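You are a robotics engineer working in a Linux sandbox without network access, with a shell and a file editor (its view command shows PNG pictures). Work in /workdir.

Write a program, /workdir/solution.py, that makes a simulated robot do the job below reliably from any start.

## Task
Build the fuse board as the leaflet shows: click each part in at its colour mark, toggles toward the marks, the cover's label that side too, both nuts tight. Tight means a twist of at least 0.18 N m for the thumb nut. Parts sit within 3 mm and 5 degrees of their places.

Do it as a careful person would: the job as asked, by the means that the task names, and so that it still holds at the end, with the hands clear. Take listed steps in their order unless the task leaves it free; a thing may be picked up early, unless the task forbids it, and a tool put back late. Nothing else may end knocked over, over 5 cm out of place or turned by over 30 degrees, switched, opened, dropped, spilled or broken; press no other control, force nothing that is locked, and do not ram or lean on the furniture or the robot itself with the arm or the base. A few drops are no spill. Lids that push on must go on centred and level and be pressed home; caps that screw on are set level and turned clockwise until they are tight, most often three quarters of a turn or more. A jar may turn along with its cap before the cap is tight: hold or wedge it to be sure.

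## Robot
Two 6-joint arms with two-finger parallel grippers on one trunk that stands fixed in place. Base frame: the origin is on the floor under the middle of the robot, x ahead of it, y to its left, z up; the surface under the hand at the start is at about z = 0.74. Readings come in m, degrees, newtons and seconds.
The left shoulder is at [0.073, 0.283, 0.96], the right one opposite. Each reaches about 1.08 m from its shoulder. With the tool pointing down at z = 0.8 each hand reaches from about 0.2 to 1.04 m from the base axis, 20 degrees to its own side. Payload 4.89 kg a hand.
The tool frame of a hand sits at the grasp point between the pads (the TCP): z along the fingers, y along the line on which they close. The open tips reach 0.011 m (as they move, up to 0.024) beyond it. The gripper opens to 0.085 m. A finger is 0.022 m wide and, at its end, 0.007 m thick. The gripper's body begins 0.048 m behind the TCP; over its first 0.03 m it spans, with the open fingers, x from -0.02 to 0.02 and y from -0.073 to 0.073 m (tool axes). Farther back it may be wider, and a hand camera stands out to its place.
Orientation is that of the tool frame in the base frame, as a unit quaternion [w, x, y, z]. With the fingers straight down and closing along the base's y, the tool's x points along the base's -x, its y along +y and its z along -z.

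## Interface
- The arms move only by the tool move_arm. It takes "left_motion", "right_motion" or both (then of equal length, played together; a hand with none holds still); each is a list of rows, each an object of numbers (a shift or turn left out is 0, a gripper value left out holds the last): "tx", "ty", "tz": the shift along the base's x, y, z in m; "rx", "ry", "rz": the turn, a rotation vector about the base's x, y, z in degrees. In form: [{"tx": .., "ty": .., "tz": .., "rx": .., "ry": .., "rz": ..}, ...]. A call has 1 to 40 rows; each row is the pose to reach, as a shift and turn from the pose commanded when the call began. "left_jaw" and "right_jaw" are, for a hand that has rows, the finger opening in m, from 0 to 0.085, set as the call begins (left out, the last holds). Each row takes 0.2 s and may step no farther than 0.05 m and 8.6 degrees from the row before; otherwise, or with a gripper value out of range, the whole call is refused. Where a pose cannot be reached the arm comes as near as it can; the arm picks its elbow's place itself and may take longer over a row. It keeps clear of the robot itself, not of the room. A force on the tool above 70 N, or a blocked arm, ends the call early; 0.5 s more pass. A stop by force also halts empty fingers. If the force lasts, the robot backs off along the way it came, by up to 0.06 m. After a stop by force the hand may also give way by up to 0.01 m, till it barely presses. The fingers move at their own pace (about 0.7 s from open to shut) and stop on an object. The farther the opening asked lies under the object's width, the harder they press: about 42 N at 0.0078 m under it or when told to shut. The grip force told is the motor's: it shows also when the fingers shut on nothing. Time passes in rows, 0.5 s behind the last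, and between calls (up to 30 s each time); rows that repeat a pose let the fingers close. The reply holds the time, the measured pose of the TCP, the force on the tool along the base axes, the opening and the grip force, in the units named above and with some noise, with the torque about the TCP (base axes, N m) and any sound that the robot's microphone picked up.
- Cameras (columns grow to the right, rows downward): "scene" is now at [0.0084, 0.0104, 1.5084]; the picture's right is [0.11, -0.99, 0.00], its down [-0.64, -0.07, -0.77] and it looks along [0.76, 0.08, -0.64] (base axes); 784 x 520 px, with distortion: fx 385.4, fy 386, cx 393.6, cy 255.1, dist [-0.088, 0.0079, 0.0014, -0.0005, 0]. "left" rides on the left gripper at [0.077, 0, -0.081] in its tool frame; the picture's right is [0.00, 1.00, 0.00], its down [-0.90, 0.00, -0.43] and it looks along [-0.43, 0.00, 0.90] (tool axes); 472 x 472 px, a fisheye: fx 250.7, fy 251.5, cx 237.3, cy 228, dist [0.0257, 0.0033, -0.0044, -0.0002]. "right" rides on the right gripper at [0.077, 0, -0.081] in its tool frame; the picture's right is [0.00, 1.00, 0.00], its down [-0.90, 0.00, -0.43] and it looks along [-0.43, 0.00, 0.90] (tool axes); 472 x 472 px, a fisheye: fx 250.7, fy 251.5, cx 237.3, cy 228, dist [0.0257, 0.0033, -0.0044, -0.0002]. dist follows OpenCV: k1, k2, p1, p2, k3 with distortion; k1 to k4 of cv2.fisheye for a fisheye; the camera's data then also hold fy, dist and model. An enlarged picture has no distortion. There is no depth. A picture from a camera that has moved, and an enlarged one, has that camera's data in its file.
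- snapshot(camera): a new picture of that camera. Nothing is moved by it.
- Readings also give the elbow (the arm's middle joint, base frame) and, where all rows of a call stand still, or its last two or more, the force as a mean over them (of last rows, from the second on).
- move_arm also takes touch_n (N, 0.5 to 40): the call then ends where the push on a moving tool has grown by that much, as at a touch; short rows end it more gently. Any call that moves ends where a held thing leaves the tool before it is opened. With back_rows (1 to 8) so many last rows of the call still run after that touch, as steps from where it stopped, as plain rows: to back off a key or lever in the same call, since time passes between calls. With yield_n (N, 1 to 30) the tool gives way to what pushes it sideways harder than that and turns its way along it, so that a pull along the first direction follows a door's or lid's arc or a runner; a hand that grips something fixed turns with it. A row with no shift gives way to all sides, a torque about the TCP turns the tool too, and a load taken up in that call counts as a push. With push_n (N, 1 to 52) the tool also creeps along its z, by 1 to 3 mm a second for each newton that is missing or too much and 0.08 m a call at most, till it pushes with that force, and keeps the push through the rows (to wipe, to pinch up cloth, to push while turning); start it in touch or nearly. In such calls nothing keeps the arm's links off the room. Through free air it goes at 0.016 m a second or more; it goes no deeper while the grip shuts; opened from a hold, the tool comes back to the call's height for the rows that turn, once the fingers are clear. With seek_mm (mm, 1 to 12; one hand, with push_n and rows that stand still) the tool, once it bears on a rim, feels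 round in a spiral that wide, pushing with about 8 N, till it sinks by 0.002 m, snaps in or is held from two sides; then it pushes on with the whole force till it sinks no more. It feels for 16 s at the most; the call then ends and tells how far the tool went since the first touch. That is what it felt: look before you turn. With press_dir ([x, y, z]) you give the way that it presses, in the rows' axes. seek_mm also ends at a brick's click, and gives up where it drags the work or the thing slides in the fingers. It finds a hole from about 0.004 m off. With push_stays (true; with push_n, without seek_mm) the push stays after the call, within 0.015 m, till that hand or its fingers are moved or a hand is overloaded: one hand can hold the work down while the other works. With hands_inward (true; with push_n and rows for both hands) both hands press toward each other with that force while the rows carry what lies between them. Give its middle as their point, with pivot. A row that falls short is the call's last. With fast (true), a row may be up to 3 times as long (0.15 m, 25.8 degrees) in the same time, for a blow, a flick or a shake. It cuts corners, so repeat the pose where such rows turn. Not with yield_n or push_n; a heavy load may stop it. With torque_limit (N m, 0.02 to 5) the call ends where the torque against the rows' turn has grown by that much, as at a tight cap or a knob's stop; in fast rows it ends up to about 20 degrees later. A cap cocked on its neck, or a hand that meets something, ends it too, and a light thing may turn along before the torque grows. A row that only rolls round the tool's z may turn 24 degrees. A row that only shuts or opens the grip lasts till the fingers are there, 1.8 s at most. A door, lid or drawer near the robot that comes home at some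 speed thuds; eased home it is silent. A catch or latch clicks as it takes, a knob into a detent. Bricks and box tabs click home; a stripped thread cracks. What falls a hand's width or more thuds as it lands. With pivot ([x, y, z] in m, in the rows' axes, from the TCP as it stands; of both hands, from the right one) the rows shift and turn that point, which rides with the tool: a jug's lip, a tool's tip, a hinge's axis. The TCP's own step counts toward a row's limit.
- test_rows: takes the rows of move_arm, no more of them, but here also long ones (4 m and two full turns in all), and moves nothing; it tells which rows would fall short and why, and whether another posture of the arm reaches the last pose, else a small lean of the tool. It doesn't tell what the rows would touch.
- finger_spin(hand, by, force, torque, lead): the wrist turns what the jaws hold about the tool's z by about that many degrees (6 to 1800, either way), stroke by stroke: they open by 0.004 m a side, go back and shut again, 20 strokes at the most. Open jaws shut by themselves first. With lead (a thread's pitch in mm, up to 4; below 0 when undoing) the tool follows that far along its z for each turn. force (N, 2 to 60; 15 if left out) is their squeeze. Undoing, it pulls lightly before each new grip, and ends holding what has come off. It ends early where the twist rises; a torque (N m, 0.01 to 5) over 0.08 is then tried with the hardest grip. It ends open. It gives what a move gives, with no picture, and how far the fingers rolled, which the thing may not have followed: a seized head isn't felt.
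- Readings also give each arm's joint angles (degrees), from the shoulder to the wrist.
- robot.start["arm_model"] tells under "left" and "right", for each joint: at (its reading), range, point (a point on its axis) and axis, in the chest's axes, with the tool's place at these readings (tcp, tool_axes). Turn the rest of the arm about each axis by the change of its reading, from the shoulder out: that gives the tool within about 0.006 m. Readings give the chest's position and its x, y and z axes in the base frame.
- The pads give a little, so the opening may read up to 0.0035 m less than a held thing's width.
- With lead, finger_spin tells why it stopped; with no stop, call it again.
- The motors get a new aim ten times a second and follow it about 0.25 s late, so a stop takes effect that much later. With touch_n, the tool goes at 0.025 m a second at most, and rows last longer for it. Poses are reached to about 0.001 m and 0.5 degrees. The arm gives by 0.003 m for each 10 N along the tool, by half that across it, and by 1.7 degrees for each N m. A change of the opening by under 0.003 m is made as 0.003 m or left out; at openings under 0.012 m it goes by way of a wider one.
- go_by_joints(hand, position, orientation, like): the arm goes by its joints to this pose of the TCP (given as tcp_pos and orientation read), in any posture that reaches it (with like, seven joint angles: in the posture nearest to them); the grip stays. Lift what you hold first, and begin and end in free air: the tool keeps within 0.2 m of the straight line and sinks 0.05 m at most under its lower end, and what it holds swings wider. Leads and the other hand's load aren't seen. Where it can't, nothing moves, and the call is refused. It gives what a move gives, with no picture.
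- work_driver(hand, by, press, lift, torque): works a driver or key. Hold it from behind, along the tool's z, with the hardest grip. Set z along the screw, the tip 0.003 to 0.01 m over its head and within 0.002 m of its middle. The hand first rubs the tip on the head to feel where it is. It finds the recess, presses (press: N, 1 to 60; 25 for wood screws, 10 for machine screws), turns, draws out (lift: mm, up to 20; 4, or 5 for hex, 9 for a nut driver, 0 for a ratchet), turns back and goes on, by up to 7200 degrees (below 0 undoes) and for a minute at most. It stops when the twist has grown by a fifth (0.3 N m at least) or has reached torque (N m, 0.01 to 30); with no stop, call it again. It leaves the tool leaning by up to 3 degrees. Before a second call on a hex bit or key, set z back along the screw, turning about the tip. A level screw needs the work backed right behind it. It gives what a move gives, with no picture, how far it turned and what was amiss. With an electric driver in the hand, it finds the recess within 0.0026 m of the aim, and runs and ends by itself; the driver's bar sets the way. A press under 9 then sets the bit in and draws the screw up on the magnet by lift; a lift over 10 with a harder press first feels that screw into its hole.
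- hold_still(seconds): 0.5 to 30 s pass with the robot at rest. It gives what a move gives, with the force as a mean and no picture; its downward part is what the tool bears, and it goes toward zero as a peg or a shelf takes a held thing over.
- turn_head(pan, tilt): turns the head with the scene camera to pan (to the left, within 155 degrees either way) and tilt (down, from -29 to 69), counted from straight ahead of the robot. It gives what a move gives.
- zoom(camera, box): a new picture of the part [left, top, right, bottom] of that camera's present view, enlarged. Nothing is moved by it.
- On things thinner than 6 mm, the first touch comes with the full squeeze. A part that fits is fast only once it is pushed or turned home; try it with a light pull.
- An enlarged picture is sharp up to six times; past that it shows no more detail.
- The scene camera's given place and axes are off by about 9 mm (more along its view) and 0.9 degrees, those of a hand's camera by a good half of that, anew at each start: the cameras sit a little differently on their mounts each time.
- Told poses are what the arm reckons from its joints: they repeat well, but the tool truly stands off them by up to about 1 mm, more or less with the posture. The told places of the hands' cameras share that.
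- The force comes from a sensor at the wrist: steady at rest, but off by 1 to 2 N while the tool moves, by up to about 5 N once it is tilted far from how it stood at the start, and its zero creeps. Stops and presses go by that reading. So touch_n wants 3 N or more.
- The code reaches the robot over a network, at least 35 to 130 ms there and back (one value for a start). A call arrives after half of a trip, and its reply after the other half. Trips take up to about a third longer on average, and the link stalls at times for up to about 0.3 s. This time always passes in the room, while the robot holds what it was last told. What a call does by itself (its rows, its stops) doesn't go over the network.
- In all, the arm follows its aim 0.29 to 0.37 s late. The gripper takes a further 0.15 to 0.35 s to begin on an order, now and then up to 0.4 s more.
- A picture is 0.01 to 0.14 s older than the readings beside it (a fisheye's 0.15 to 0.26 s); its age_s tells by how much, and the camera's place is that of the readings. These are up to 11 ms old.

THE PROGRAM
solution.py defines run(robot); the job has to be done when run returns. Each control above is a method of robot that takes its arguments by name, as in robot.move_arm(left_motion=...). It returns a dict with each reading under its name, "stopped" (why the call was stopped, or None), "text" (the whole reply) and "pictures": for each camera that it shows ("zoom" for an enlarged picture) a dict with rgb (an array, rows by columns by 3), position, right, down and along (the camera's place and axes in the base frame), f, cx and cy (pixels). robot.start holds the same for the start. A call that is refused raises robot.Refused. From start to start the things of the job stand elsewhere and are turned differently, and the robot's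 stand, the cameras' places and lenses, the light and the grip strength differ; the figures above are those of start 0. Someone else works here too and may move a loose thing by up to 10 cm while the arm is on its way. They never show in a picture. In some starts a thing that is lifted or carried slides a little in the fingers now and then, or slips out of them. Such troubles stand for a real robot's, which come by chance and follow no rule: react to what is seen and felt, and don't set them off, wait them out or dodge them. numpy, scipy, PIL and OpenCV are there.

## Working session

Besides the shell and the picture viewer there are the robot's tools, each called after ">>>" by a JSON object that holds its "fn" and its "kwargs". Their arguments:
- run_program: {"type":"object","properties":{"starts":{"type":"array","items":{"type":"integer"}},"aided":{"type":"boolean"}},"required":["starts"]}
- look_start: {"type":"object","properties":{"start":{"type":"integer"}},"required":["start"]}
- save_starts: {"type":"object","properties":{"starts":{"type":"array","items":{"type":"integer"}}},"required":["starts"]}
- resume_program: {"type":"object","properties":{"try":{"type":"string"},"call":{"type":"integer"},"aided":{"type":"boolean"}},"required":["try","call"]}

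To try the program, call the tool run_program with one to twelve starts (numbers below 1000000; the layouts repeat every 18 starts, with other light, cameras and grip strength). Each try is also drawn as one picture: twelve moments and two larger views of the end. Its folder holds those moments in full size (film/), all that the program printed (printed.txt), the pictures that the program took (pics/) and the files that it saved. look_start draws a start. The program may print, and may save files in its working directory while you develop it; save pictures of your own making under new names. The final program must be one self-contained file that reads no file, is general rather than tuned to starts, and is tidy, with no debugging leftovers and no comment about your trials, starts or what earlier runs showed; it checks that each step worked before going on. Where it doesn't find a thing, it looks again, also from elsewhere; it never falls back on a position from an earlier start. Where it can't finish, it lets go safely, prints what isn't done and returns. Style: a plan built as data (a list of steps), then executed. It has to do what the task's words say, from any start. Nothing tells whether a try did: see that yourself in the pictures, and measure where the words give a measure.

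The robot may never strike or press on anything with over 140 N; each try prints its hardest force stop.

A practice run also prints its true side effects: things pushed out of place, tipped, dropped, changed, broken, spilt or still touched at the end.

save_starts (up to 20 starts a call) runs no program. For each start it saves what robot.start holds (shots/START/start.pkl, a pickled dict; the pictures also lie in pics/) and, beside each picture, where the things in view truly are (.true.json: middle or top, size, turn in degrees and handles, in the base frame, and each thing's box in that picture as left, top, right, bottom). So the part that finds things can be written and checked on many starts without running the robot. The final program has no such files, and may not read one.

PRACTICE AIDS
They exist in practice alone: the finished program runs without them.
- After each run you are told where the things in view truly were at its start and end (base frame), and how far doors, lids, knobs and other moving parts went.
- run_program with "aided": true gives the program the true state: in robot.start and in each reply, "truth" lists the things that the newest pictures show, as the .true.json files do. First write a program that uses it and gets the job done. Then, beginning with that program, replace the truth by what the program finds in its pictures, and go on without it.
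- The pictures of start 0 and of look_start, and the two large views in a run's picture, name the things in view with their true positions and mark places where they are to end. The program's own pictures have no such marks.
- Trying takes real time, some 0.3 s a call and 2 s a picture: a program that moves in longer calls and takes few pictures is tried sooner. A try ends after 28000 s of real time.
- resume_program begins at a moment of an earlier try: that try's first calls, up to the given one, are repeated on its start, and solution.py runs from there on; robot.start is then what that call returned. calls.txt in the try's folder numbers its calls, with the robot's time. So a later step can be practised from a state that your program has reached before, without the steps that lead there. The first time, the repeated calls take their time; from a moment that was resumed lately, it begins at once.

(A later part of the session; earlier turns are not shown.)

```bash
cd /workdir && cat src/45_rig.py src/70_bench.py
```

```text
# ---------------------------------------------------------------- the robot's readings, pictures and moves

ROW_KEYS, ROW_SHIFT, ROW_TURN = ("tx", "ty", "tz", "rx", "ry", "rz"), 0.048, 8.4


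def spaced(start, poses, step=ROW_SHIFT):
    """Rows from `start` along a path of poses, as long as the robot allows them."""
    def length(A, B):
        distance, angle = apart(A, B)
        return max(distance / step, angle / ROW_TURN)

    fine = [start]
    for goal in poses:
        origin, count = fine[-1], int(4 * length(fine[-1], goal)) + 1
        fine += [between(origin, goal, (k + 1) / count) for k in range(count)]
    rows = [start]
    for here, following in zip(fine, fine[1:]):
        if length(rows[-1], following) > 1:
            rows.append(here)
    return rows[1:] + fine[-1:]


class Rig:
    def __init__(self, robot):
        self.robot, self.state = robot, dict(robot.start)
        self.arms = {hand: Arm(robot.start["arm_model"][hand], np.array(robot.start["chest position"])) for hand in HANDS}
        self.lenses = dict(robot.start["pictures"])
        self.cameras = {name: Camera(name) for name in self.lenses}
        self.perch = {hand: inv(self.tool(hand)) @ told_camera_pose(self.lenses[hand]) for hand in HANDS}
        self.signs = ""         # what was heard, and why calls were stopped, since a part last popped out

    def call(self, control, **arguments):
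        try:
            reply = getattr(self.robot, control)(**arguments)
        except self.robot.Refused as refusal:
            raise Setback(f"{control} was refused: {refusal}") from refusal
        self.state.update(reply)
        self.signs = f"{self.signs} {reply.get('heard') or ''} {reply.get('stopped') or ''}".rpartition("pop")[2]
        return reply

    def tool(self, hand):
        w, x, y, z = self.state[hand + "_orientation"]
        return pose(self.state[hand + "_tcp_pos"], Rotation.from_quat([x, y, z, w]).as_matrix())

    def joints(self, hand):
        return np.delete(self.state[hand + "_joint angles"], 2)

    def opening(self, hand):
        return self.state[hand + "_opening"]

    def force(self, hand):
        return np.array(self.state[hand + "_ft_force"])

    def body(self, hand):
        return Boxes.join([gripper_boxes(self.opening(hand)).at(self.tool(hand)), self.arms[hand].links(self.joints(hand))])

    def follow(self, hand, poses, step=ROW_SHIFT, rest=1, **options):
        """Take the tool along a path and let it rest there for some rows; returns why it was stopped, or None."""
        base = self.tool(hand)
        rows = spaced(base, poses, step)
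        rows += rows[-1:] * rest
        while rows:
            batch = list(itertools.takewhile(lambda T: apart(base, T)[1] < 170, rows[:40]))
            motion = [np.r_[T[:3, 3] - base[:3, 3], np.degrees(rotvec(T @ inv(base)))] for T in batch]
            motion = [dict(zip(ROW_KEYS, row.round(5).tolist())) for row in motion]
            stopped = self.call("move_arm", **{hand + "_motion": motion}, **options)["stopped"]
            if stopped:
                return stopped
            base, rows = batch[-1], rows[len(batch):]
        return None

    def move(self, hand, poses, within=0.002, **options):
        """As `follow`, where anything but arriving is a setback."""
        for way in (poses, poses[-1:], poses[-1:]):
            stopped = self.follow(hand, way, **options)
            distance, angle = apart(self.tool(hand), poses[-1])
            if stopped or distance > 0.02:
                break
            if distance < within and angle < 0.5 + within / MM / 2:
                return
        if stopped or distance > 0.004 or angle > 2.5:
            raise Setback(f"the {hand} hand did not arrive ({stopped or 'out of reach'})")

    def set_jaws(self, hand, opening):
        self.follow(hand, [self.tool(hand)], rest=0, **{hand + "_jaw": float(np.clip(opening, 0, WIDEST))})

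    def press(self, hand, force, **options):
        """Push straight down with that force."""
        return self.follow(hand, [self.tool(hand)], rest=8, push_n=force, press_dir=[0, 0, -1], **options)

    def turn_head(self, pan, tilt):
        self.call("turn_head", pan=float(pan), tilt=float(tilt))
        self.lenses["scene"] = self.call("snapshot", camera="scene")["pictures"]["scene"]

    def camera_pose(self, name):
        told = self.tool(name) @ self.perch[name] if name in HANDS else told_camera_pose(self.lenses[name])
        return told @ self.cameras[name].mount

    def look(self, name, points=None, detail=np.inf):
        """A view of some points (or of all there is), with about `detail` metres to a pixel."""
        lens = self.lenses[name]
        size = np.array(np.shape(lens["rgb"])[1::-1])
        low, high, f = -0.55 * size / lens["f"], 0.55 * size / lens["f"], 0
        if points is not None:
            local = apply(inv(self.camera_pose(name)), points)
            flat = np.clip(local[:, :2] / np.maximum(local[:, 2:], 0.01), low, high)
            low, high = flat.min(0) - 0.02, flat.max(0) + 0.02
            f = min(np.linalg.norm(local.mean(0)) / detail, 5 * lens["f"])
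        counts = np.maximum(np.ceil((high - low) * f / size - 0.25), 1).astype(int)
        half = 0.52 * size * ((high - low) / counts / size).max()
        tiles = []
        for index in itertools.product(*map(range, counts)):
            centre = low + (high - low) * (np.array(index) + 0.5) / counts
            grid = np.stack(np.meshgrid(*np.linspace(centre - half, centre + half, 5).T, [1], indexing="ij"), 3)
            u, v = raw_pixels(lens, grid.reshape(-1, 3)).T.reshape(2, 5, 5)
            first = np.clip((u[0].max(), v[:, 0].max()), 0, size - 12)
            last = np.clip((u[-1].min() + 1, v[:, -1].min() + 1), first + 12, size)
            tiles.append(self.call("zoom", camera=name, box=np.r_[first, last].astype(int).tolist())["pictures"]["zoom"])
        return View(stitch(tiles), self.cameras[name], Boxes.join(self.body(hand) for hand in HANDS))

    def path(self, hand, start, goal, carried, obstacles):
        """A free way between two poses that is nowhere lower than its ends, or None.

        The tool turns as it does when the joints go straight there; `carried` is what rides with it.
        """
        arm = self.arms[hand]
        first, last = arm.solve(start, np.zeros((1, 3)))[0][0], arm.joints(goal)
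        if last is None:
            return None
        count = int(max(abs(last - first).max() / 6, apart(start, goal)[0] / 0.03)) + 2
        floor = min(carried.at(T).lowest() for T in (start, goal))
        for hump, pull in ((0, 0), (0.06, 0), (0.03, 0.1), (0.15, 0.1), (0.1, 0.25), (0.3, 0.25)):
            poses = []
            for share in np.arange(1, count) / count:
                T = arm.tool_pose(first + share * (last - first))
                bulge = np.sin(np.pi * share) ** 0.7 * (hump * Z + pull * unit((arm.base - T[:3, 3]) * (1, 1, 0)))
                for position in (between(start, goal, share)[:3, 3], T[:3, 3]):
                    there = pose(position + bulge, T[:3, :3])
                    there = raised(there, max(0, floor - carried.at(there).lowest()))
                    q = arm.joints(there)
                    if q is not None and Boxes.join([carried.at(there), arm.links(q)]).clears(obstacles):
                        poses.append(there)
                        break
                else:
                    break
            else:
                return poses + [goal]
        return None


# ---------------------------------------------------------------- what is known of the bench, and how it is learnt

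TABLE_HEIGHT = 0.74
PARKED = {"right": shift(0.45, -0.36, 1.27) @ DOWN, "left": shift(0.45, 0.36, 1.27) @ DOWN}
# Heights from which the hands' cameras look over the table, with places (x, y in its frame) and turns of the tool.
LOOKOUTS = [(0.42, [(-0.08, y, 0) for y in (-0.42, -0.15, 0.12, 0.38)]),
            (0.3, [(x, y, a) for y in (-0.55, -0.3, -0.1, 0.1, 0.3, 0.55) for x, a in ((-0.22, 90), (0.02, -90))])]


def looking_at(point, distance, axes):
    """The tool's pose, turned as `axes`, from which its camera looks at a point."""
    return shift(*(point - apply(axes @ HAND_CAMERA, distance * Z))) @ axes


class Bench:
    """The table, the board, the loose parts and those in place.

    Each arm reckons a little differently, so `board` holds the board's pose for each camera.
    `mishaps` are the carries that went wrong in the present step, and `doubtful` the points
    where a part then turned out not to lie as it seemed.
    """

    def __init__(self, rig, kinds):
        self.rig, self.wanted = rig, list(kinds)
        self.table, self.board, self.loose, self.assembly = None, {}, [], BOARD
        self.mishaps, self.doubtful = [], []

    def shyness(self, hand, tool):
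        """The cost of a pose of the tool for being like those of earlier mishaps."""
        return 1.5 * sum(m.hand == hand and np.less(apart(T @ m.grip, tool), (0.05, 12)).all()
                         for m in self.mishaps for T in (m.source, m.target))

    def note_fitted(self, kind, seat):
        self.wanted.remove(kind)
        self.assembly = self.assembly.holding(kind.shape, seat)

    def board_boxes(self, camera="scene"):
        return self.assembly.solid.at(self.board[camera])

    def clutter(self, without=None):
        return Boxes.join([self.table.room.grown(0.012)] + [t.boxes.grown(0.004) for t in self.loose if t is not without])

    def obstacles(self, without=None):
        return Boxes.join([self.clutter(without), self.board_boxes().grown(MM)] if self.board else [])

    def blinds(self, without=None, camera="scene"):
        return Boxes.join([self.table.backdrop, self.board_boxes(camera)] + [t.boxes for t in self.loose if t is not without])

    def free_spots(self, radius, obstacles):
        """Points on the table with room round them, well apart; the open ones near the board first."""
        steps = [np.arange(0.03 + radius - half, half - radius - 0.03, 0.015) for half in self.table.half]
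        points = apply(self.table.T, [(x, y, 0) for x in steps[0] for y in steps[1]])
        room = obstacles.distances(points + 0.005 * Z).min(0) - radius
        handy = self.board["scene"][:3, 3] * (0, 1, 1) + 0.62 * X
        cost = (np.linalg.norm((points - handy) * (1.5, 1, 0), axis=1) - 5 * np.minimum(room, 0.06)
                - 5 * np.minimum(self.table.inset(points), 0.12))
        spots = []
        for k in np.argsort(cost):
            if room[k] > 0 and len(spots) < 10 and all(np.linalg.norm(points[k] - spot) > 0.07 for spot in spots):
                spots.append(points[k])
        return spots

    # ------------------------------------------------------------ getting about

    def carried(self, hand, load=None):
        return Boxes.join([gripper_boxes(self.rig.opening(hand))] + ([] if load is None else [load]))

    def can_be_at(self, hand, T):
        arm = self.rig.arms[hand]
        q = arm.joints(T)
        return q is not None and Boxes.join([self.carried(hand).at(T), arm.links(q)]).grown(0.01).clears(self.obstacles())

    def over(self, hand, T, load=None):
        """T, raised till all that rides with the tool is at the height for travel."""
        return raised(T, max(0, self.table.z + CRUISE - self.carried(hand, load).at(T).lowest()))

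    def approach(self, hand, tool):
        """The pose from which the hand comes down to take something with the tool at that pose."""
        return self.over(hand, shift(*0.05 * way_out(tool)) @ tool)

    def rise(self, hand, load=None):
        goal = self.over(hand, self.rig.tool(hand), load)
        if apart(goal, self.rig.tool(hand))[0] > 0.004:
            self.rig.move(hand, [raised(self.rig.tool(hand), 0.004), goal], within=0.004, step=0.025, rest=0)

    def travel(self, hand, goal, load=None, rest=3, **options):
        """Take the hand to a pose: straight there, or else by way of one over the middle of the table."""
        other = HANDS[hand == HANDS[0]]
        if goal is not PARKED[hand]:
            self.park(other)
        obstacles, carried = Boxes.join([self.obstacles(), self.rig.body(other).grown(0.015)]), self.carried(hand, load)
        start = self.rig.tool(hand)
        ways = [[start, goal]] + [[start, pose((x, goal[1, 3] / 2, TABLE_HEIGHT + z), T[:3, :3]), goal]
                                  for z in (0.2, 0.3, 0.45) for x in (0.7, 0.6) for T in (DOWN, goal, start)]
        for way in ways:
            legs = [self.rig.path(hand, A, B, carried, obstacles) for A, B in zip(way, way[1:])]
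            if all(legs):
                return self.rig.move(hand, sum(legs, []), rest=rest, **options)
        raise Setback(f"no free way for the {hand} hand")

    def park(self, hand):
        if apart(self.rig.tool(hand), PARKED[hand])[0] > 0.01:
            if self.table:
                self.rise(hand)
            self.travel(hand, PARKED[hand], within=0.005, rest=0)

    # ------------------------------------------------------------ learning the bench

    def learn(self, pan, tilt):
        """Find the table and the board, calibrate the three cameras on the board, and find the parts."""
        rig, scene = self.rig, self.rig.cameras["scene"]
        for camera in rig.cameras.values():
            camera.mount = np.eye(4)
        for hand in HANDS:
            self.park(hand)
        rig.turn_head(pan, tilt)
        wide = rig.look("scene")
        scene.white = guess_white(wide)
        self.table = Table(wide, TABLE_HEIGHT)
        self.board["scene"] = find_board(self.overview(), self.table)
        for hand in HANDS:
            self.board[hand] = self.calibrate_hand(hand)
        if apart(*(self.board[hand] for hand in HANDS))[0] > 0.005:
            raise Setback("the two hands see the board in different places")
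        self.board["scene"], view = between(*(self.board[hand] for hand in HANDS), 0.5), self.overview()
        seen = find_board(view, self.table)
        scene.white = board_white(view, seen)
        calibrate(BOARD, [(view, seen)], self.board["scene"], ON_BOARD / 10, noise=0.006)
        self.table = Table(wide, self.board["scene"][2, 3])
        self.survey()

    def overview(self):
        for hand in HANDS:
            self.park(hand)
        return self.rig.look("scene", np.r_[self.table.corners() - 0.02 * Z, self.table.corners() + 0.08 * Z], 0.0009)

    def viewpoints(self, hand, point, distance, count):
        """Some poses, as unlike each other as may be, from which the hand's camera can look at a point."""
        arm, poses = self.rig.arms[hand], []
        outward = np.cross(unit((point - arm.base) * (1, 1, 0)), Z)
        for lean, angle in itertools.product((10, 28, 0), range(-150, 151, 30)):
            T = self.over(hand, looking_at(point, distance, turn(outward, lean) @ turn(Z, angle) @ DOWN))
            if (T @ HAND_CAMERA)[2, 2] < -0.7 and self.can_be_at(hand, T):
                poses.append(T)
        chosen = sorted(poses, key=lambda T: (T @ HAND_CAMERA)[2, 2])[:1]
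        while len(chosen) < min(count, len(poses)):
            chosen.append(max(poses, key=lambda T: min(apart(T, U)[1] + 2 * np.degrees(np.linalg.norm(T[:3, 2] - U[:3, 2]))
                                                       for U in chosen)))
        return sorted(chosen, key=lambda T: arm.joints(T)[5])

    def calibrate_hand(self, hand):
        camera, rough, sightings = self.rig.cameras[hand], self.board["scene"], []
        for T in self.viewpoints(hand, rough[:3, 3], 0.25, 6):
            self.travel(hand, T)
            view = self.rig.look(hand, BOARD.hull.grown(0.02).at(rough).corners(), 0.0005)
            camera.white = guess_white(view) if camera.white is None else camera.white
            try:
                seen = find_board(view, self.table)
            except Setback:
                continue
            sightings.append((view, fit(BOARD, seen, [view], (2, 1.5, 1), ANYHOW).T))
        if len(sightings) < 3:
            raise Setback(f"the {hand} camera did not make out the board")
        camera.white = np.median([board_white(view, T) for view, T in sightings], 0)
        level = shift(*sightings[0][1][:3, 3]) @ turn(Z, heading(sightings[0][1][:, 0]))
        found = calibrate(BOARD, sightings, level, ON_TABLE * (2, 2, 20, 0.5, 0.5, 1))
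        if found.support < 0.5:
            raise Setback(f"the {hand} camera's views of the board disagree")
        return found.T

    def missing(self):
        kinds = list(self.wanted)
        for thing in self.loose:
            kinds.remove(thing.kind)
        return kinds

    def survey(self):
        """Find the loose parts anew: from ever more places, at rest on the table or else askew, till all are found."""
        self.loose, searched, doubtful = [], [], self.doubtful
        for height, places in LOOKOUTS:
            for least_score, views in zip((0.7, 0.6), itertools.tee(self.views_from(height, places))):
                for view, within in views:
                    view = view.behind(self.blinds())
                    self.loose += find_parts(view, self.table, self.missing(), within, doubtful, least_score)
                    if not self.missing():
                        return
            doubtful = []
            for view, _ in self.views_from(height, [self.before_board()] + places):
                for kind in [kind for kind in KINDS if kind in self.missing()]:
                    for place in self.compare(view, "scene", 2).patches(kind.colour, 60e-6)[:2]:
                        new = all(other is not kind or np.linalg.norm(place - there) > 0.04 for other, there in searched)
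                        if new and kind in self.missing():
                            searched.append((kind, place))
                            self.find_askew(kind, place)
                if not self.missing():
                    return

    def before_board(self):
        x, y, _ = apply(inv(self.table.T), self.board["scene"][:3, 3])
        return x - 0.08, y, 0

    def views_from(self, height, places):
        """Views from a height over some places of the table, then from the head; each with the range it is good for."""
        for x, y, angle in places:
            point = apply(self.table.T, (x, y, 0))
            for lean, hand in itertools.product((0, 15, 30), HANDS[::-1] if y > 0 else HANDS):
                axes = turn(Y, -lean) @ turn(Z, angle) @ DOWN
                T = shift(*(point + (height - 0.08) * -axes[:3, 2] - 0.077 * axes[:3, 0])) @ axes
                if self.can_be_at(hand, T):
                    self.travel(hand, T)
                    reach = Boxes.from_mm([(-650, 650, -650, 650, 0, 0)]).corners() * height
                    yield self.rig.look(hand, point + reach, 0.0007), 0.7 * height
                    break
        yield self.overview(), np.inf

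    def scenery(self, camera):
        """All that is known, as boxes and their colours."""
        things = [(self.assembly, self.board[camera])] + [(t.kind.shape, t.T) for t in self.loose]
        return (Boxes.join([self.table.top, self.table.leaflet] + [shape.painted.at(T) for shape, T in things]),
                np.concatenate([[TABLE, WHITE]] + [shape.colours for shape, _ in things]))

    def compare(self, view, camera, stride):
        return Comparison(view.behind(self.table.backdrop.grown(0.01)), *self.scenery(camera), stride)

    def find_askew(self, kind, place):
        """Look at a place from several sides for a part that lies there anyhow."""
        hand, reach = HANDS[bool(place[1] > 0)], min(2 * kind.shape.radius + 0.03, 0.2)
        for _ in range(2):
            comparisons = []
            for T in self.viewpoints(hand, place, 0.24 + kind.shape.radius / 3, 4):
                self.travel(hand, T)
                view = self.rig.look(hand, place + reach * np.r_[np.eye(3)[:2], -np.eye(3)[:2]], 0.0005)
                comparisons.append(self.compare(view, hand, 2))
            relief = Relief(self.scenery(hand)[0], place, reach + 0.06)
            score, thing = find_anyhow(kind, comparisons, relief, place, self.blinds(camera=hand))
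            if not 0.4 < score < 0.8 or np.linalg.norm(thing.middle - place) < 0.025:
                break
            place = thing.middle
        if score > 0.58:
            if kind is NUT:
                thing.T = thing.T @ turn(Z, heading(thing.T[2]))
            thing.askew = abs(thing.T[2, :3]).max() < 0.9995 or thing.boxes.lowest() > self.table.z + 0.002
            self.loose.append(thing)

    def examine(self, hand, thing):
        """Measure where a loose part lies, with the camera of the hand that is over it."""
        shape = thing.kind.shape
        view = self.rig.look(hand, shape.hull.grown(0.02).at(thing.T).corners(), 0.0004).behind(self.blinds(thing, hand))
        if thing.askew:
            if colour_match(shape, thing.T, view).shown < 0.4:
                return
            score, seen = judge(thing.kind, thing.T, [view], (2.5, 1.5, 1), ANYHOW / 20, 0.3)
        else:
            guesses = spot_finely(shape, thing.T, view, self.board[hand][2, 3], 0.015).T, thing.T
            spans = (12, 7) * (thing.kind is COVER) + (3, 1.8, 1.2, 0.8)
            score, seen = max((judge(thing.kind, T, [view], spans, least=0.3) for T in guesses), key=lambda s: s.score)
        if score < 0.5:
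            raise Setback(f"the {thing.kind.name} is not where it was")
        thing.T = seen.T

    def examine_board(self, hand, assembly, load=None):
        """Measure where the board lies, with all that is fitted to it; returns how far it was off."""
        T = self.board[hand]
        blinds = Boxes.join([t.boxes for t in self.loose] + [self.carried(hand, load).at(self.rig.tool(hand))])
        view = self.rig.look(hand, assembly.hull.at(T).corners(), 0.0005).behind(blinds.grown(MM))
        found = find_moved(assembly, T, view)
        if found.support < 0.3:
            raise Setback("the board is not where it was")
        self.move_board(T, found.T)
        return apart(T, found.T)[0]

    def find_board_again(self):
        """See from high up whether the board has been moved, and where to."""
        for view, _ in self.views_from(0.38, [self.before_board()]):
            T = self.board[view.camera.name]
            found = find_moved(self.assembly, T, view.behind(self.table.backdrop))
            if found.support > 0.4:
                if np.greater(apart(T, found.T), (0.003, 1)).any():
                    self.move_board(T, shift(*found.T[:2, 3], T[2, 3]) @ turn(Z, heading(found.T[:, 0])))
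                return

    def move_board(self, old, new):
        self.board = {camera: new @ inv(old) @ T for camera, T in self.board.items()}
```

```bash
cd /workdir && cat src/60_grips.py src/25_parts.py; cat ed.py; grep -n "def heading" -A4 src/10_geom.py; grep -n "^DOWN" src/*.py
```

```text
# ---------------------------------------------------------------- choosing grips and stops on the way

JAW_ROOM = 0.011            # the jaws open this much wider than a part
CRUISE = 0.095              # between places, nothing on the tool is lower than this over the table
STEEPEST = 60               # the most that the tool leans from straight down
AT_SEAT = 0.01              # a part that has fallen so close to its seat can be fastened from there

# The tool at T in a part's frame, closing on `width`, may be shifted by any of `offsets`. For each,
# `contact` is the middle of the pads' patch on the part and `cost` grows as that patch shrinks.
Grip = namedtuple("Grip", "T width offsets contact cost")


def way_out(tool):
    """The most upward direction in which open fingers can leave a part."""
    return unit(Z - tool[2, 1] * tool[:3, 1])


@functools.lru_cache(2)
def grips_of(kind):
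    grips = []
    for rank, (axis, span) in enumerate(kind.zones):
        zone = Boxes.from_mm([span])
        centre, half = zone.centre[0], zone.half[0]
        width, (u, v) = 2 * half @ axis, np.eye(3)[axis == 0]
        steps = np.linspace(-1, 1, 29)[1::2]
        face = (steps[:, None, None] * (half @ u) * u + steps[:, None] * (half @ v) * v).reshape(-1, 3)
        for angle in np.radians(np.arange(0, 360, 5)):
            along = np.cos(angle) * u + np.sin(angle) * v
            side = np.cross(axis, along)
            s, d = face @ side, face @ along
            sides = np.arange(-9, 10) * 1.5 * MM
            depths = np.arange(d.min() + 0.005, min(d.max() + 0.008, d.min() + 0.04), MM)
            tips = np.stack(np.meshgrid(sides, depths), 2).reshape(-1, 2)
            covered = (abs(s - tips[:, :1]) < 0.011) & (d < tips[:, 1:]) & (d > tips[:, 1:] - 0.0375)
            area = covered.mean(1) * 4 * (half @ u) * (half @ v)
            contact = centre + covered @ face / np.maximum(covered.sum(1), 1)[:, None]
            offsets = tips @ np.array([side, along])
            for sign in (1, -1):
                T = pose(centre - tip_reach(width) * along, np.array([sign * side, sign * axis, along]).T)
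                free = gripper_boxes(min(width + 0.004, WIDEST)).at(T).gaps(kind.shape.solid, offsets, most=0.002) > 0.0015
                good = free & (area > 35e-6)
                if good.any():
                    cost = 120e-6 / area[good] + abs(tips[good, 0]) / 0.03 + 0.8 * min(rank, 3)
                    grips.append(Grip(T, width, offsets[good], contact[good], cost))
    return grips


class Place:
    """A pose of a part, with the cost of holding it there in each grip.

    `leaning` is the usual lean of the tool; its camera should be toward the `open_side`, if there is one.
    """

    def __init__(self, planner, T, leaning=50, steepest=STEEPEST, open_side=np.zeros(3)):
        self.planner, self.T, self.leaning, self.open_side, self.known = planner, T, leaning, open_side, {}
        down = -np.array([grip.T[:3, 2] for grip in planner.grips]) @ np.array([(T @ a)[2, :3] for a in planner.kind.alike]).T
        self.lean = np.degrees(np.arccos(np.clip(down, -1, 1)))
        self.usable = self.lean < steepest + 1

    def costs(self, hand, k):
        """For each offset of grip k: the least cost, and the turn among those alike that gives it."""
        if (hand, k) not in self.known:
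            kind, grip = self.planner.kind, self.planner.grips[k]
            costs = np.full((len(kind.alike), len(grip.offsets)), np.inf)
            for a in np.nonzero(self.usable[k])[0]:
                T = self.T @ kind.alike[a]
                costs[a] = (self.planner.holding_costs(hand, k, T) + (self.lean[k, a] / self.leaning) ** 2
                            + 2 * ((T @ grip.T)[:3, 0] @ self.open_side < 0))
            self.known[hand, k] = costs.min(0), costs.argmin(0)
        return self.known[hand, k]


# A hand takes a part (read as being at `source`) with the tool at `grip` in its frame, closing from
# `opening` to `width`, and sets it at `target`.
Carry = namedtuple("Carry", "cost hand grip opening width source target final")


class Planner:
    """Finds how a part gets to its seat: at once, or set down and gripped anew on the way.

    To get a part out of a corner, the fingers may come closer than usual by `squeeze`.
    """

    def __init__(self, bench, step, without=None, grips=None, squeeze=0.0):
        self.bench, self.kind, self.grips, self.squeeze = bench, step.kind, grips or grips_of(step.kind), squeeze
        self.board, self.clutter = bench.board_boxes().grown(1.5 * MM - squeeze), bench.clutter(without).grown(-1.6 * squeeze)
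        self.obstacles = bench.obstacles(without)
        self.surroundings = Boxes.join([self.obstacles, bench.table.top])
        board = bench.board["scene"]
        self.seat = Place(self, board @ step.seat, 18, step.steepest, board[:3, 0] * step.aside)
        self.routes, self.exits = {}, {}

    def opening(self, grip):
        return min(grip.width + JAW_ROOM - 1.5 * self.squeeze, WIDEST)

    def can_leave(self, k, way):
        """For each offset of grip k: whether the open fingers pass the part itself along a way in its frame."""
        grip, key = self.grips[k], (k, *way.round(2))
        if key not in self.exits:
            fingers = gripper_boxes(self.opening(grip)).at(grip.T)
            self.exits[key] = fingers.gaps(self.kind.shape.solid, grip.offsets, CRUISE * way, 0.002) > 0.0015
        return self.exits[key]

    def holding_costs(self, hand, k, T):
        """For each offset of grip k on the part at T: the cost, or inf where the hand cannot come down there."""
        grip = self.grips[k]
        tool, offsets = T @ grip.T, grip.offsets @ T[:3, :3].T
        arm, way, barred = self.bench.rig.arms[hand], way_out(tool), np.full(len(offsets), np.inf)
        shut, wide = (gripper_boxes(opening).at(tool) for opening in (grip.width, self.opening(grip)))
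        good = min(shut.lowest(), wide.lowest()) + offsets[:, 2] - self.bench.table.z >= 0.002
        if not good.any():
            return barred
        rise = max(0.05, self.bench.table.z + CRUISE - self.kind.shape.hull.at(T).lowest()) + 0.01
        (low, low_slack), (high, high_slack) = (arm.solve(tool, offsets + by * way) for by in (-0.003, rise))
        good &= (np.minimum(low_slack, high_slack) > 4) & (abs(low - high).max(1) < 60)
        if not good.any():
            return barred
        n = np.nonzero(good)[0][good.sum() // 2]
        links = Boxes.join([arm.links(low[n]), arm.links(high[n])])
        good &= links.gaps(self.surroundings, offsets - offsets[n], most=0.005) > 0.004
        if not good.any():
            return barred
        room, free = (Boxes.join([shut, wide]).gaps(boxes, offsets, CRUISE * way, most)
                      for boxes, most in ((self.clutter, 0.006), (self.board, MM)))
        good &= (room > 0) & (free > 0) & self.can_leave(k, way @ T[:3, :3])
        lever = np.linalg.norm((apply(T, grip.contact) - apply(T, self.kind.shape.middle))[:, :2], axis=1)
        strain = (np.maximum(0, 40 - low[:, 2]) / 25) ** 2 + (np.maximum(0, abs(low[:, 5]) - 120) / 60) ** 2
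        cost = lever / 0.02 + (1 - room / 0.006) + strain + (hand == "left") * 0.05 + self.bench.shyness(hand, tool)
        return np.where(good, cost, np.inf)

    def carry(self, source, target):
        """The cheapest single carry between two places, or None."""
        best = None
        shared = np.nonzero(source.usable.any(1) & target.usable.any(1))[0]
        floor = [self.grips[k].cost.min() + sum((p.lean[k].min() / p.leaning) ** 2 for p in (source, target)) for k in shared]
        for least, k in sorted(zip(floor, shared)):
            for hand in HANDS if best is None or least + 0.5 < best.cost else ():
                grip, (taking, a) = self.grips[k], source.costs(hand, k)
                if np.isfinite(taking).any():
                    setting, b = target.costs(hand, k)
                    costs = grip.cost + taking + setting
                    n = costs.argmin()
                    if costs[n] < (best.cost if best else np.inf):
                        best = Carry(costs[n], hand, shift(*grip.offsets[n]) @ grip.T, self.opening(grip), grip.width,
                                     source.T @ self.kind.alike[a[n]], target.T @ self.kind.alike[b[n]], target is self.seat)
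        return best

    def stops(self):
        """Places on the table where the part may be set down, the handiest first; on its end only at a pinch."""
        stops = []
        for point in self.bench.free_spots(self.kind.shape.radius, self.obstacles):
            for rest in self.kind.rests[:None if self.squeeze else 3]:
                for angle in (0, 180, 90, 270, 45, 135, 225, 315)[::2 if len(self.kind.alike) > 1 else 1]:
                    T = shift(*point) @ turn(Z, angle) @ rest
                    if self.kind.shape.hull.at(T).grown(0.005).clears(self.obstacles, CRUISE * Z):
                        stops.append(Place(self, T))
        return stops

    def route(self, place, carries, enough=10):
        """The first carry of a cheap way to the seat in so many carries (with the cost of all), or None."""
        if (place, carries) not in self.routes:
            found = [self.carry(place, self.seat)] if carries == 1 else []
            for stop in self.stops if carries > 1 else ():
                onward = stop is not place and self.route(stop, carries - 1, 1)
                first = onward and self.carry(place, stop)
                if first:
                    found.append(first._replace(cost=first.cost + onward.cost))
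                    if len(found) == enough:
                        break
            self.routes[place, carries] = min(filter(None, found), key=lambda c: c.cost, default=None)
        return self.routes[place, carries]

    def next_carry(self, thing):
        """The first carry for a loose part; one that lies askew or in a corner is first set down squarely."""
        place = Place(self, thing.T)
        askew = thing.askew and not in_place(self.kind, thing.T, self.seat.T, AT_SEAT)
        if any(np.isfinite(place.costs(hand, k)[0]).any() for k in np.nonzero(place.usable.any(1))[0] for hand in HANDS):
            for carries in range(2 if askew or self.squeeze else 1, 5):
                if self.route(place, carries):
                    return self.route(place, carries)
        return None


# ---------------------------------------------------------------- the board and its parts
# Board frame: origin on the table under the rail's middle, x along the rail, the marks toward -y, z up.
# A part's frame has its origin under its middle, and the board's axes once it is in place.

FLOOR, RAIL_TOP, NOTCH, POCKET_Y = 4, 14, 5, 63
STUD_X, POST_TOP, STUD_TOP, COVER_SEAT, COVER_TOP = 127, 55, 70, 14.3, 43
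POCKET_MARKS = [(-76, BLUE), (0, BLUE), (76, GREEN)]
RAIL_MARKS = [(-72, 34, RED), (-36, 34, BLUE), (-9, 16, YELLOW), (9, 16, BLACK), (27, 16, BLACK),
              (45, 16, YELLOW), (63, 16, GREEN), (81, 16, GREEN)]
STOP_MARKS = (-95.2, 95.2)


def cylinder(x, radius, z0, z1, colour):
    return [(x - a * radius, x + a * radius, -b * radius, b * radius, z0, z1, colour)
            for a, b in ((0.96, 0.36), (0.36, 0.96), (0.73, 0.73))]


def board_shape():
    rim = [(-145, 145, y, y + 3, FLOOR, 13.7, WHITE) for y in (-85, 82)]
    rim += [(x, x + 3, -82, 82, FLOOR, 13.7, WHITE) for x in (-145, 142)]
    plate = [(-145, 145, -85, 85, 0, FLOOR, WHITE)]
    rail = [(-108, 108, -17.4, 17.4, FLOOR, RAIL_TOP, GREY)]
    holder = [(-110, 110, POCKET_Y + y, POCKET_Y + y + 4.4, FLOOR, 10.5, GREY) for y in (-12, 7.6)]
    holder += [(x0, x1, POCKET_Y - 7.6, POCKET_Y + 7.6, FLOOR, 10.5, GREY)
               for x0, x1 in ((-110, -104.6), (-47.4, -28.6), (28.6, 47.4), (104.6, 110))]
    posts = [box for x in (-STUD_X, STUD_X)
             for box in cylinder(x, 7.3, FLOOR, POST_TOP, WHITE) + [(x - 3, x + 3, -3, 3, POST_TOP, STUD_TOP, WHITE)]]
    marks = [(x - w / 2, x + w / 2, -58, -44, FLOOR, colour) for x, w, colour in RAIL_MARKS]
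    marks += [(x - 4, x + 4, -42, -28, FLOOR, ORANGE) for x in STOP_MARKS]
    marks += [(x - 20, x + 20, POCKET_Y - 5, POCKET_Y + 5, FLOOR, colour) for x, colour in POCKET_MARKS]
    slots = [(x - 6, x + 6, -2.6, 2.6, RAIL_TOP, GREY) for x in range(-90, 91, 20)]
    return Shape(rim + plate + rail + holder + posts, marks + slots, sharp=4, rounding=0.3, spacing=4)


def rail_part(width, length, height, colour):
    w, n = width / 2, length / 2
    return [(-w, w, -n, n, NOTCH, height, colour),
            (-w, w, -n, -17.9, 0, NOTCH, colour), (-w, w, 17.9, n, 0, NOTCH, colour)]


def breaker_shape(width, colour):
    w = width / 2
    nose = (-w, w, -22.45, 22.45, 43.6, 62, colour)
    toggle = (3 - w, w - 3, -14.8, -7.2, 62, 69.7, GREY if colour == BLACK else BLACK)
    return Shape(rail_part(width, 80, 43.6, WHITE) + [nose, toggle], [(1 - w, w - 1, 4, 20, 62, WHITE)])


def bar_shape(colour):
    return Shape([(-28, 28, -7, 7, 0, 20, colour), (-25, 25, -4.5, 4.5, 20, 26.8, BRASS)], spacing=2)


def cover_shape():
    plate = [(-145, 145, y0, y1, 0, COVER_TOP, WHITE) for y0, y1 in ((-85, -23), (23, 85))]
    plate += [(x0, x1, -23, 23, 0, COVER_TOP, WHITE) for x0, x1 in ((-145, -90.5), (90.5, 145))]
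    ribs = [(-88, 88, y, y + 6.5, COVER_TOP, 58, GREY) for y in (-36.75, 30.25)]
    holes = [(x, 0, COVER_TOP, 4, 1, 0, BLACK) for x in (-STUD_X, STUD_X)]
    return Shape(plate + ribs, [(-92, 92, -66, -48, COVER_TOP, YELLOW)], holes, rounding=0.4, spacing=5)


def nut_shape():
    rims = [(0, 0, 16, 12.7, 1, 11, BLACK), (0, 0, 5, 12.7, -1, 11, BLACK), (0, 0, 0, 6.8, -1, 5, BLACK)]
    ring = [(0, 0, 16, 5, 1, 0, BRASS), (0, 0, 16, 3.3, 1, 0, BLACK)]
    body = cylinder(0, 13, 5, 16, BLACK) + cylinder(0, 7, 0, 5, BLACK) + cylinder(0, 5, 16, 16.05, BRASS)
    return Shape(body, circles=rims + ring, sharp=0, rounding=0.3)


BOARD = board_shape()


class Kind:
    """A kind of part: its shape, its telling colour, the ways it can lie (by what points up) and its grip zones.

    A zone is an axis and a box (mm) whose two faces across that axis can be gripped.
    `alike` are turns that leave the part the same; `nearly` means that half a turn is easily mistaken for none.
    """

    def __init__(self, name, shape, colour, ups, zones, alike=(0,), nearly=False):
        self.name, self.shape, self.colour, self.zones = name, shape, colour, zones
        self.alike = [turn(Z, angle) for angle in alike]
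        self.readings = [turn(Z, angle) for angle in ((0, 180) if nearly else (0,))]
        self.rests = [self._rest(np.array(up)) for up in ups]

    def _rest(self, up):
        T = turn(X, 90 - 90 * up[2]) if up[2] else turn(np.cross(up, Z), 90)
        return shift(*-apply(T, self.shape.middle)[:2], -self.shape.solid.at(T).lowest()) @ T


def breaker_kind(name, width, colour):
    w = width / 2
    zones = [(Y, (-w, w, -22.45, 22.45, 43.6, 62)), (X, (-w, w, -25, 25, NOTCH, 43.6)),
             (Z, (-w, w, -6, 17.9, NOTCH, 62)), (Y, (-w, w, -40, 40, 0, 43.6)),
             (Z, (-w, w, 22.45, 40, 0, 43.6)), (Z, (-w, w, -40, -22.45, 0, 43.6))]
    return Kind(name, breaker_shape(width, colour), colour, [Z, X, -X, Y, -Y], zones, nearly=True)


def bar_kind(name, colour):
    zones = [(X, (-28, 28, -7, 7, 0, 20)), (Y, (-20, 20, -7, 7, 0, 20)), (Z, (-20, 20, -4.5, 4.5, 0, 26.8))]
    return Kind(name, bar_shape(colour), colour, [Z, Y, X, -Z], zones, (0, 180))


def end_stop_kind():
    zones = [(Y, (-4.7, 4.7, -25, 25, 0, 30.9)), (X, (-4.7, 4.7, -20, 20, NOTCH, 30.9)),
             (Z, (-4.7, 4.7, -17.9, 17.9, NOTCH, 30.9))]
    return Kind("end stop", Shape(rail_part(9.4, 50, 30.9, ORANGE), spacing=2), ORANGE, [Z, X, Y, -Z], zones, (0, 180))


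MAIN_SWITCH = breaker_kind("main switch", 35.4, RED)
TRIP_SWITCH = breaker_kind("trip switch", 35.4, BLUE)
YELLOW_BREAKER = breaker_kind("yellow breaker", 17.4, YELLOW)
BLACK_BREAKER = breaker_kind("black breaker", 17.4, BLACK)
GREEN_BREAKER = breaker_kind("green breaker", 17.4, GREEN)
NEUTRAL_BAR = bar_kind("neutral bar", BLUE)
EARTH_BAR = bar_kind("earth bar", GREEN)
END_STOP = end_stop_kind()
COVER = Kind("cover", cover_shape(), YELLOW, [Z], [(Y, (-14, 14, -36.75, 36.75, COVER_TOP, 58))])
NUT = Kind("thumb nut", nut_shape(), BLACK, [Z, X, -Z], [(Y, (-4, 4, -12.5, 12.5, 3.5, 16))], range(0, 360, 30))
KINDS = [COVER, MAIN_SWITCH, TRIP_SWITCH, YELLOW_BREAKER, GREEN_BREAKER, BLACK_BREAKER, NEUTRAL_BAR, EARTH_BAR,
         END_STOP, NUT]


def in_place(kind, T, place, within=0.003):
    return any(np.less(apart(T @ alike, place), (within, 16 if kind is NUT else 5)).all() for alike in kind.alike)
def sub(f,a,b,n=1):
    f='/workdir/src/'+f; s=open(f).read(); assert s.count(a)>=1,(f,a); open(f,'w').write(s.replace(a,b) if n==0 else s.replace(a,b,n))
def cut(f,a,b,new):
    f='/workdir/src/'+f; s=open(f).read(); i=s.index(a); j=s.index(b,i) if b else len(s); open(f,'w').write(s[:i]+new+s[j:])
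81:def heading(v):
82-    return np.degrees(np.arctan2(v[1], v[0]))
83-
84-
85-def unit(v):
src/40_arm.py:5:DOWN = pose(axes=np.diag([-1.0, 1.0, -1.0]))
```

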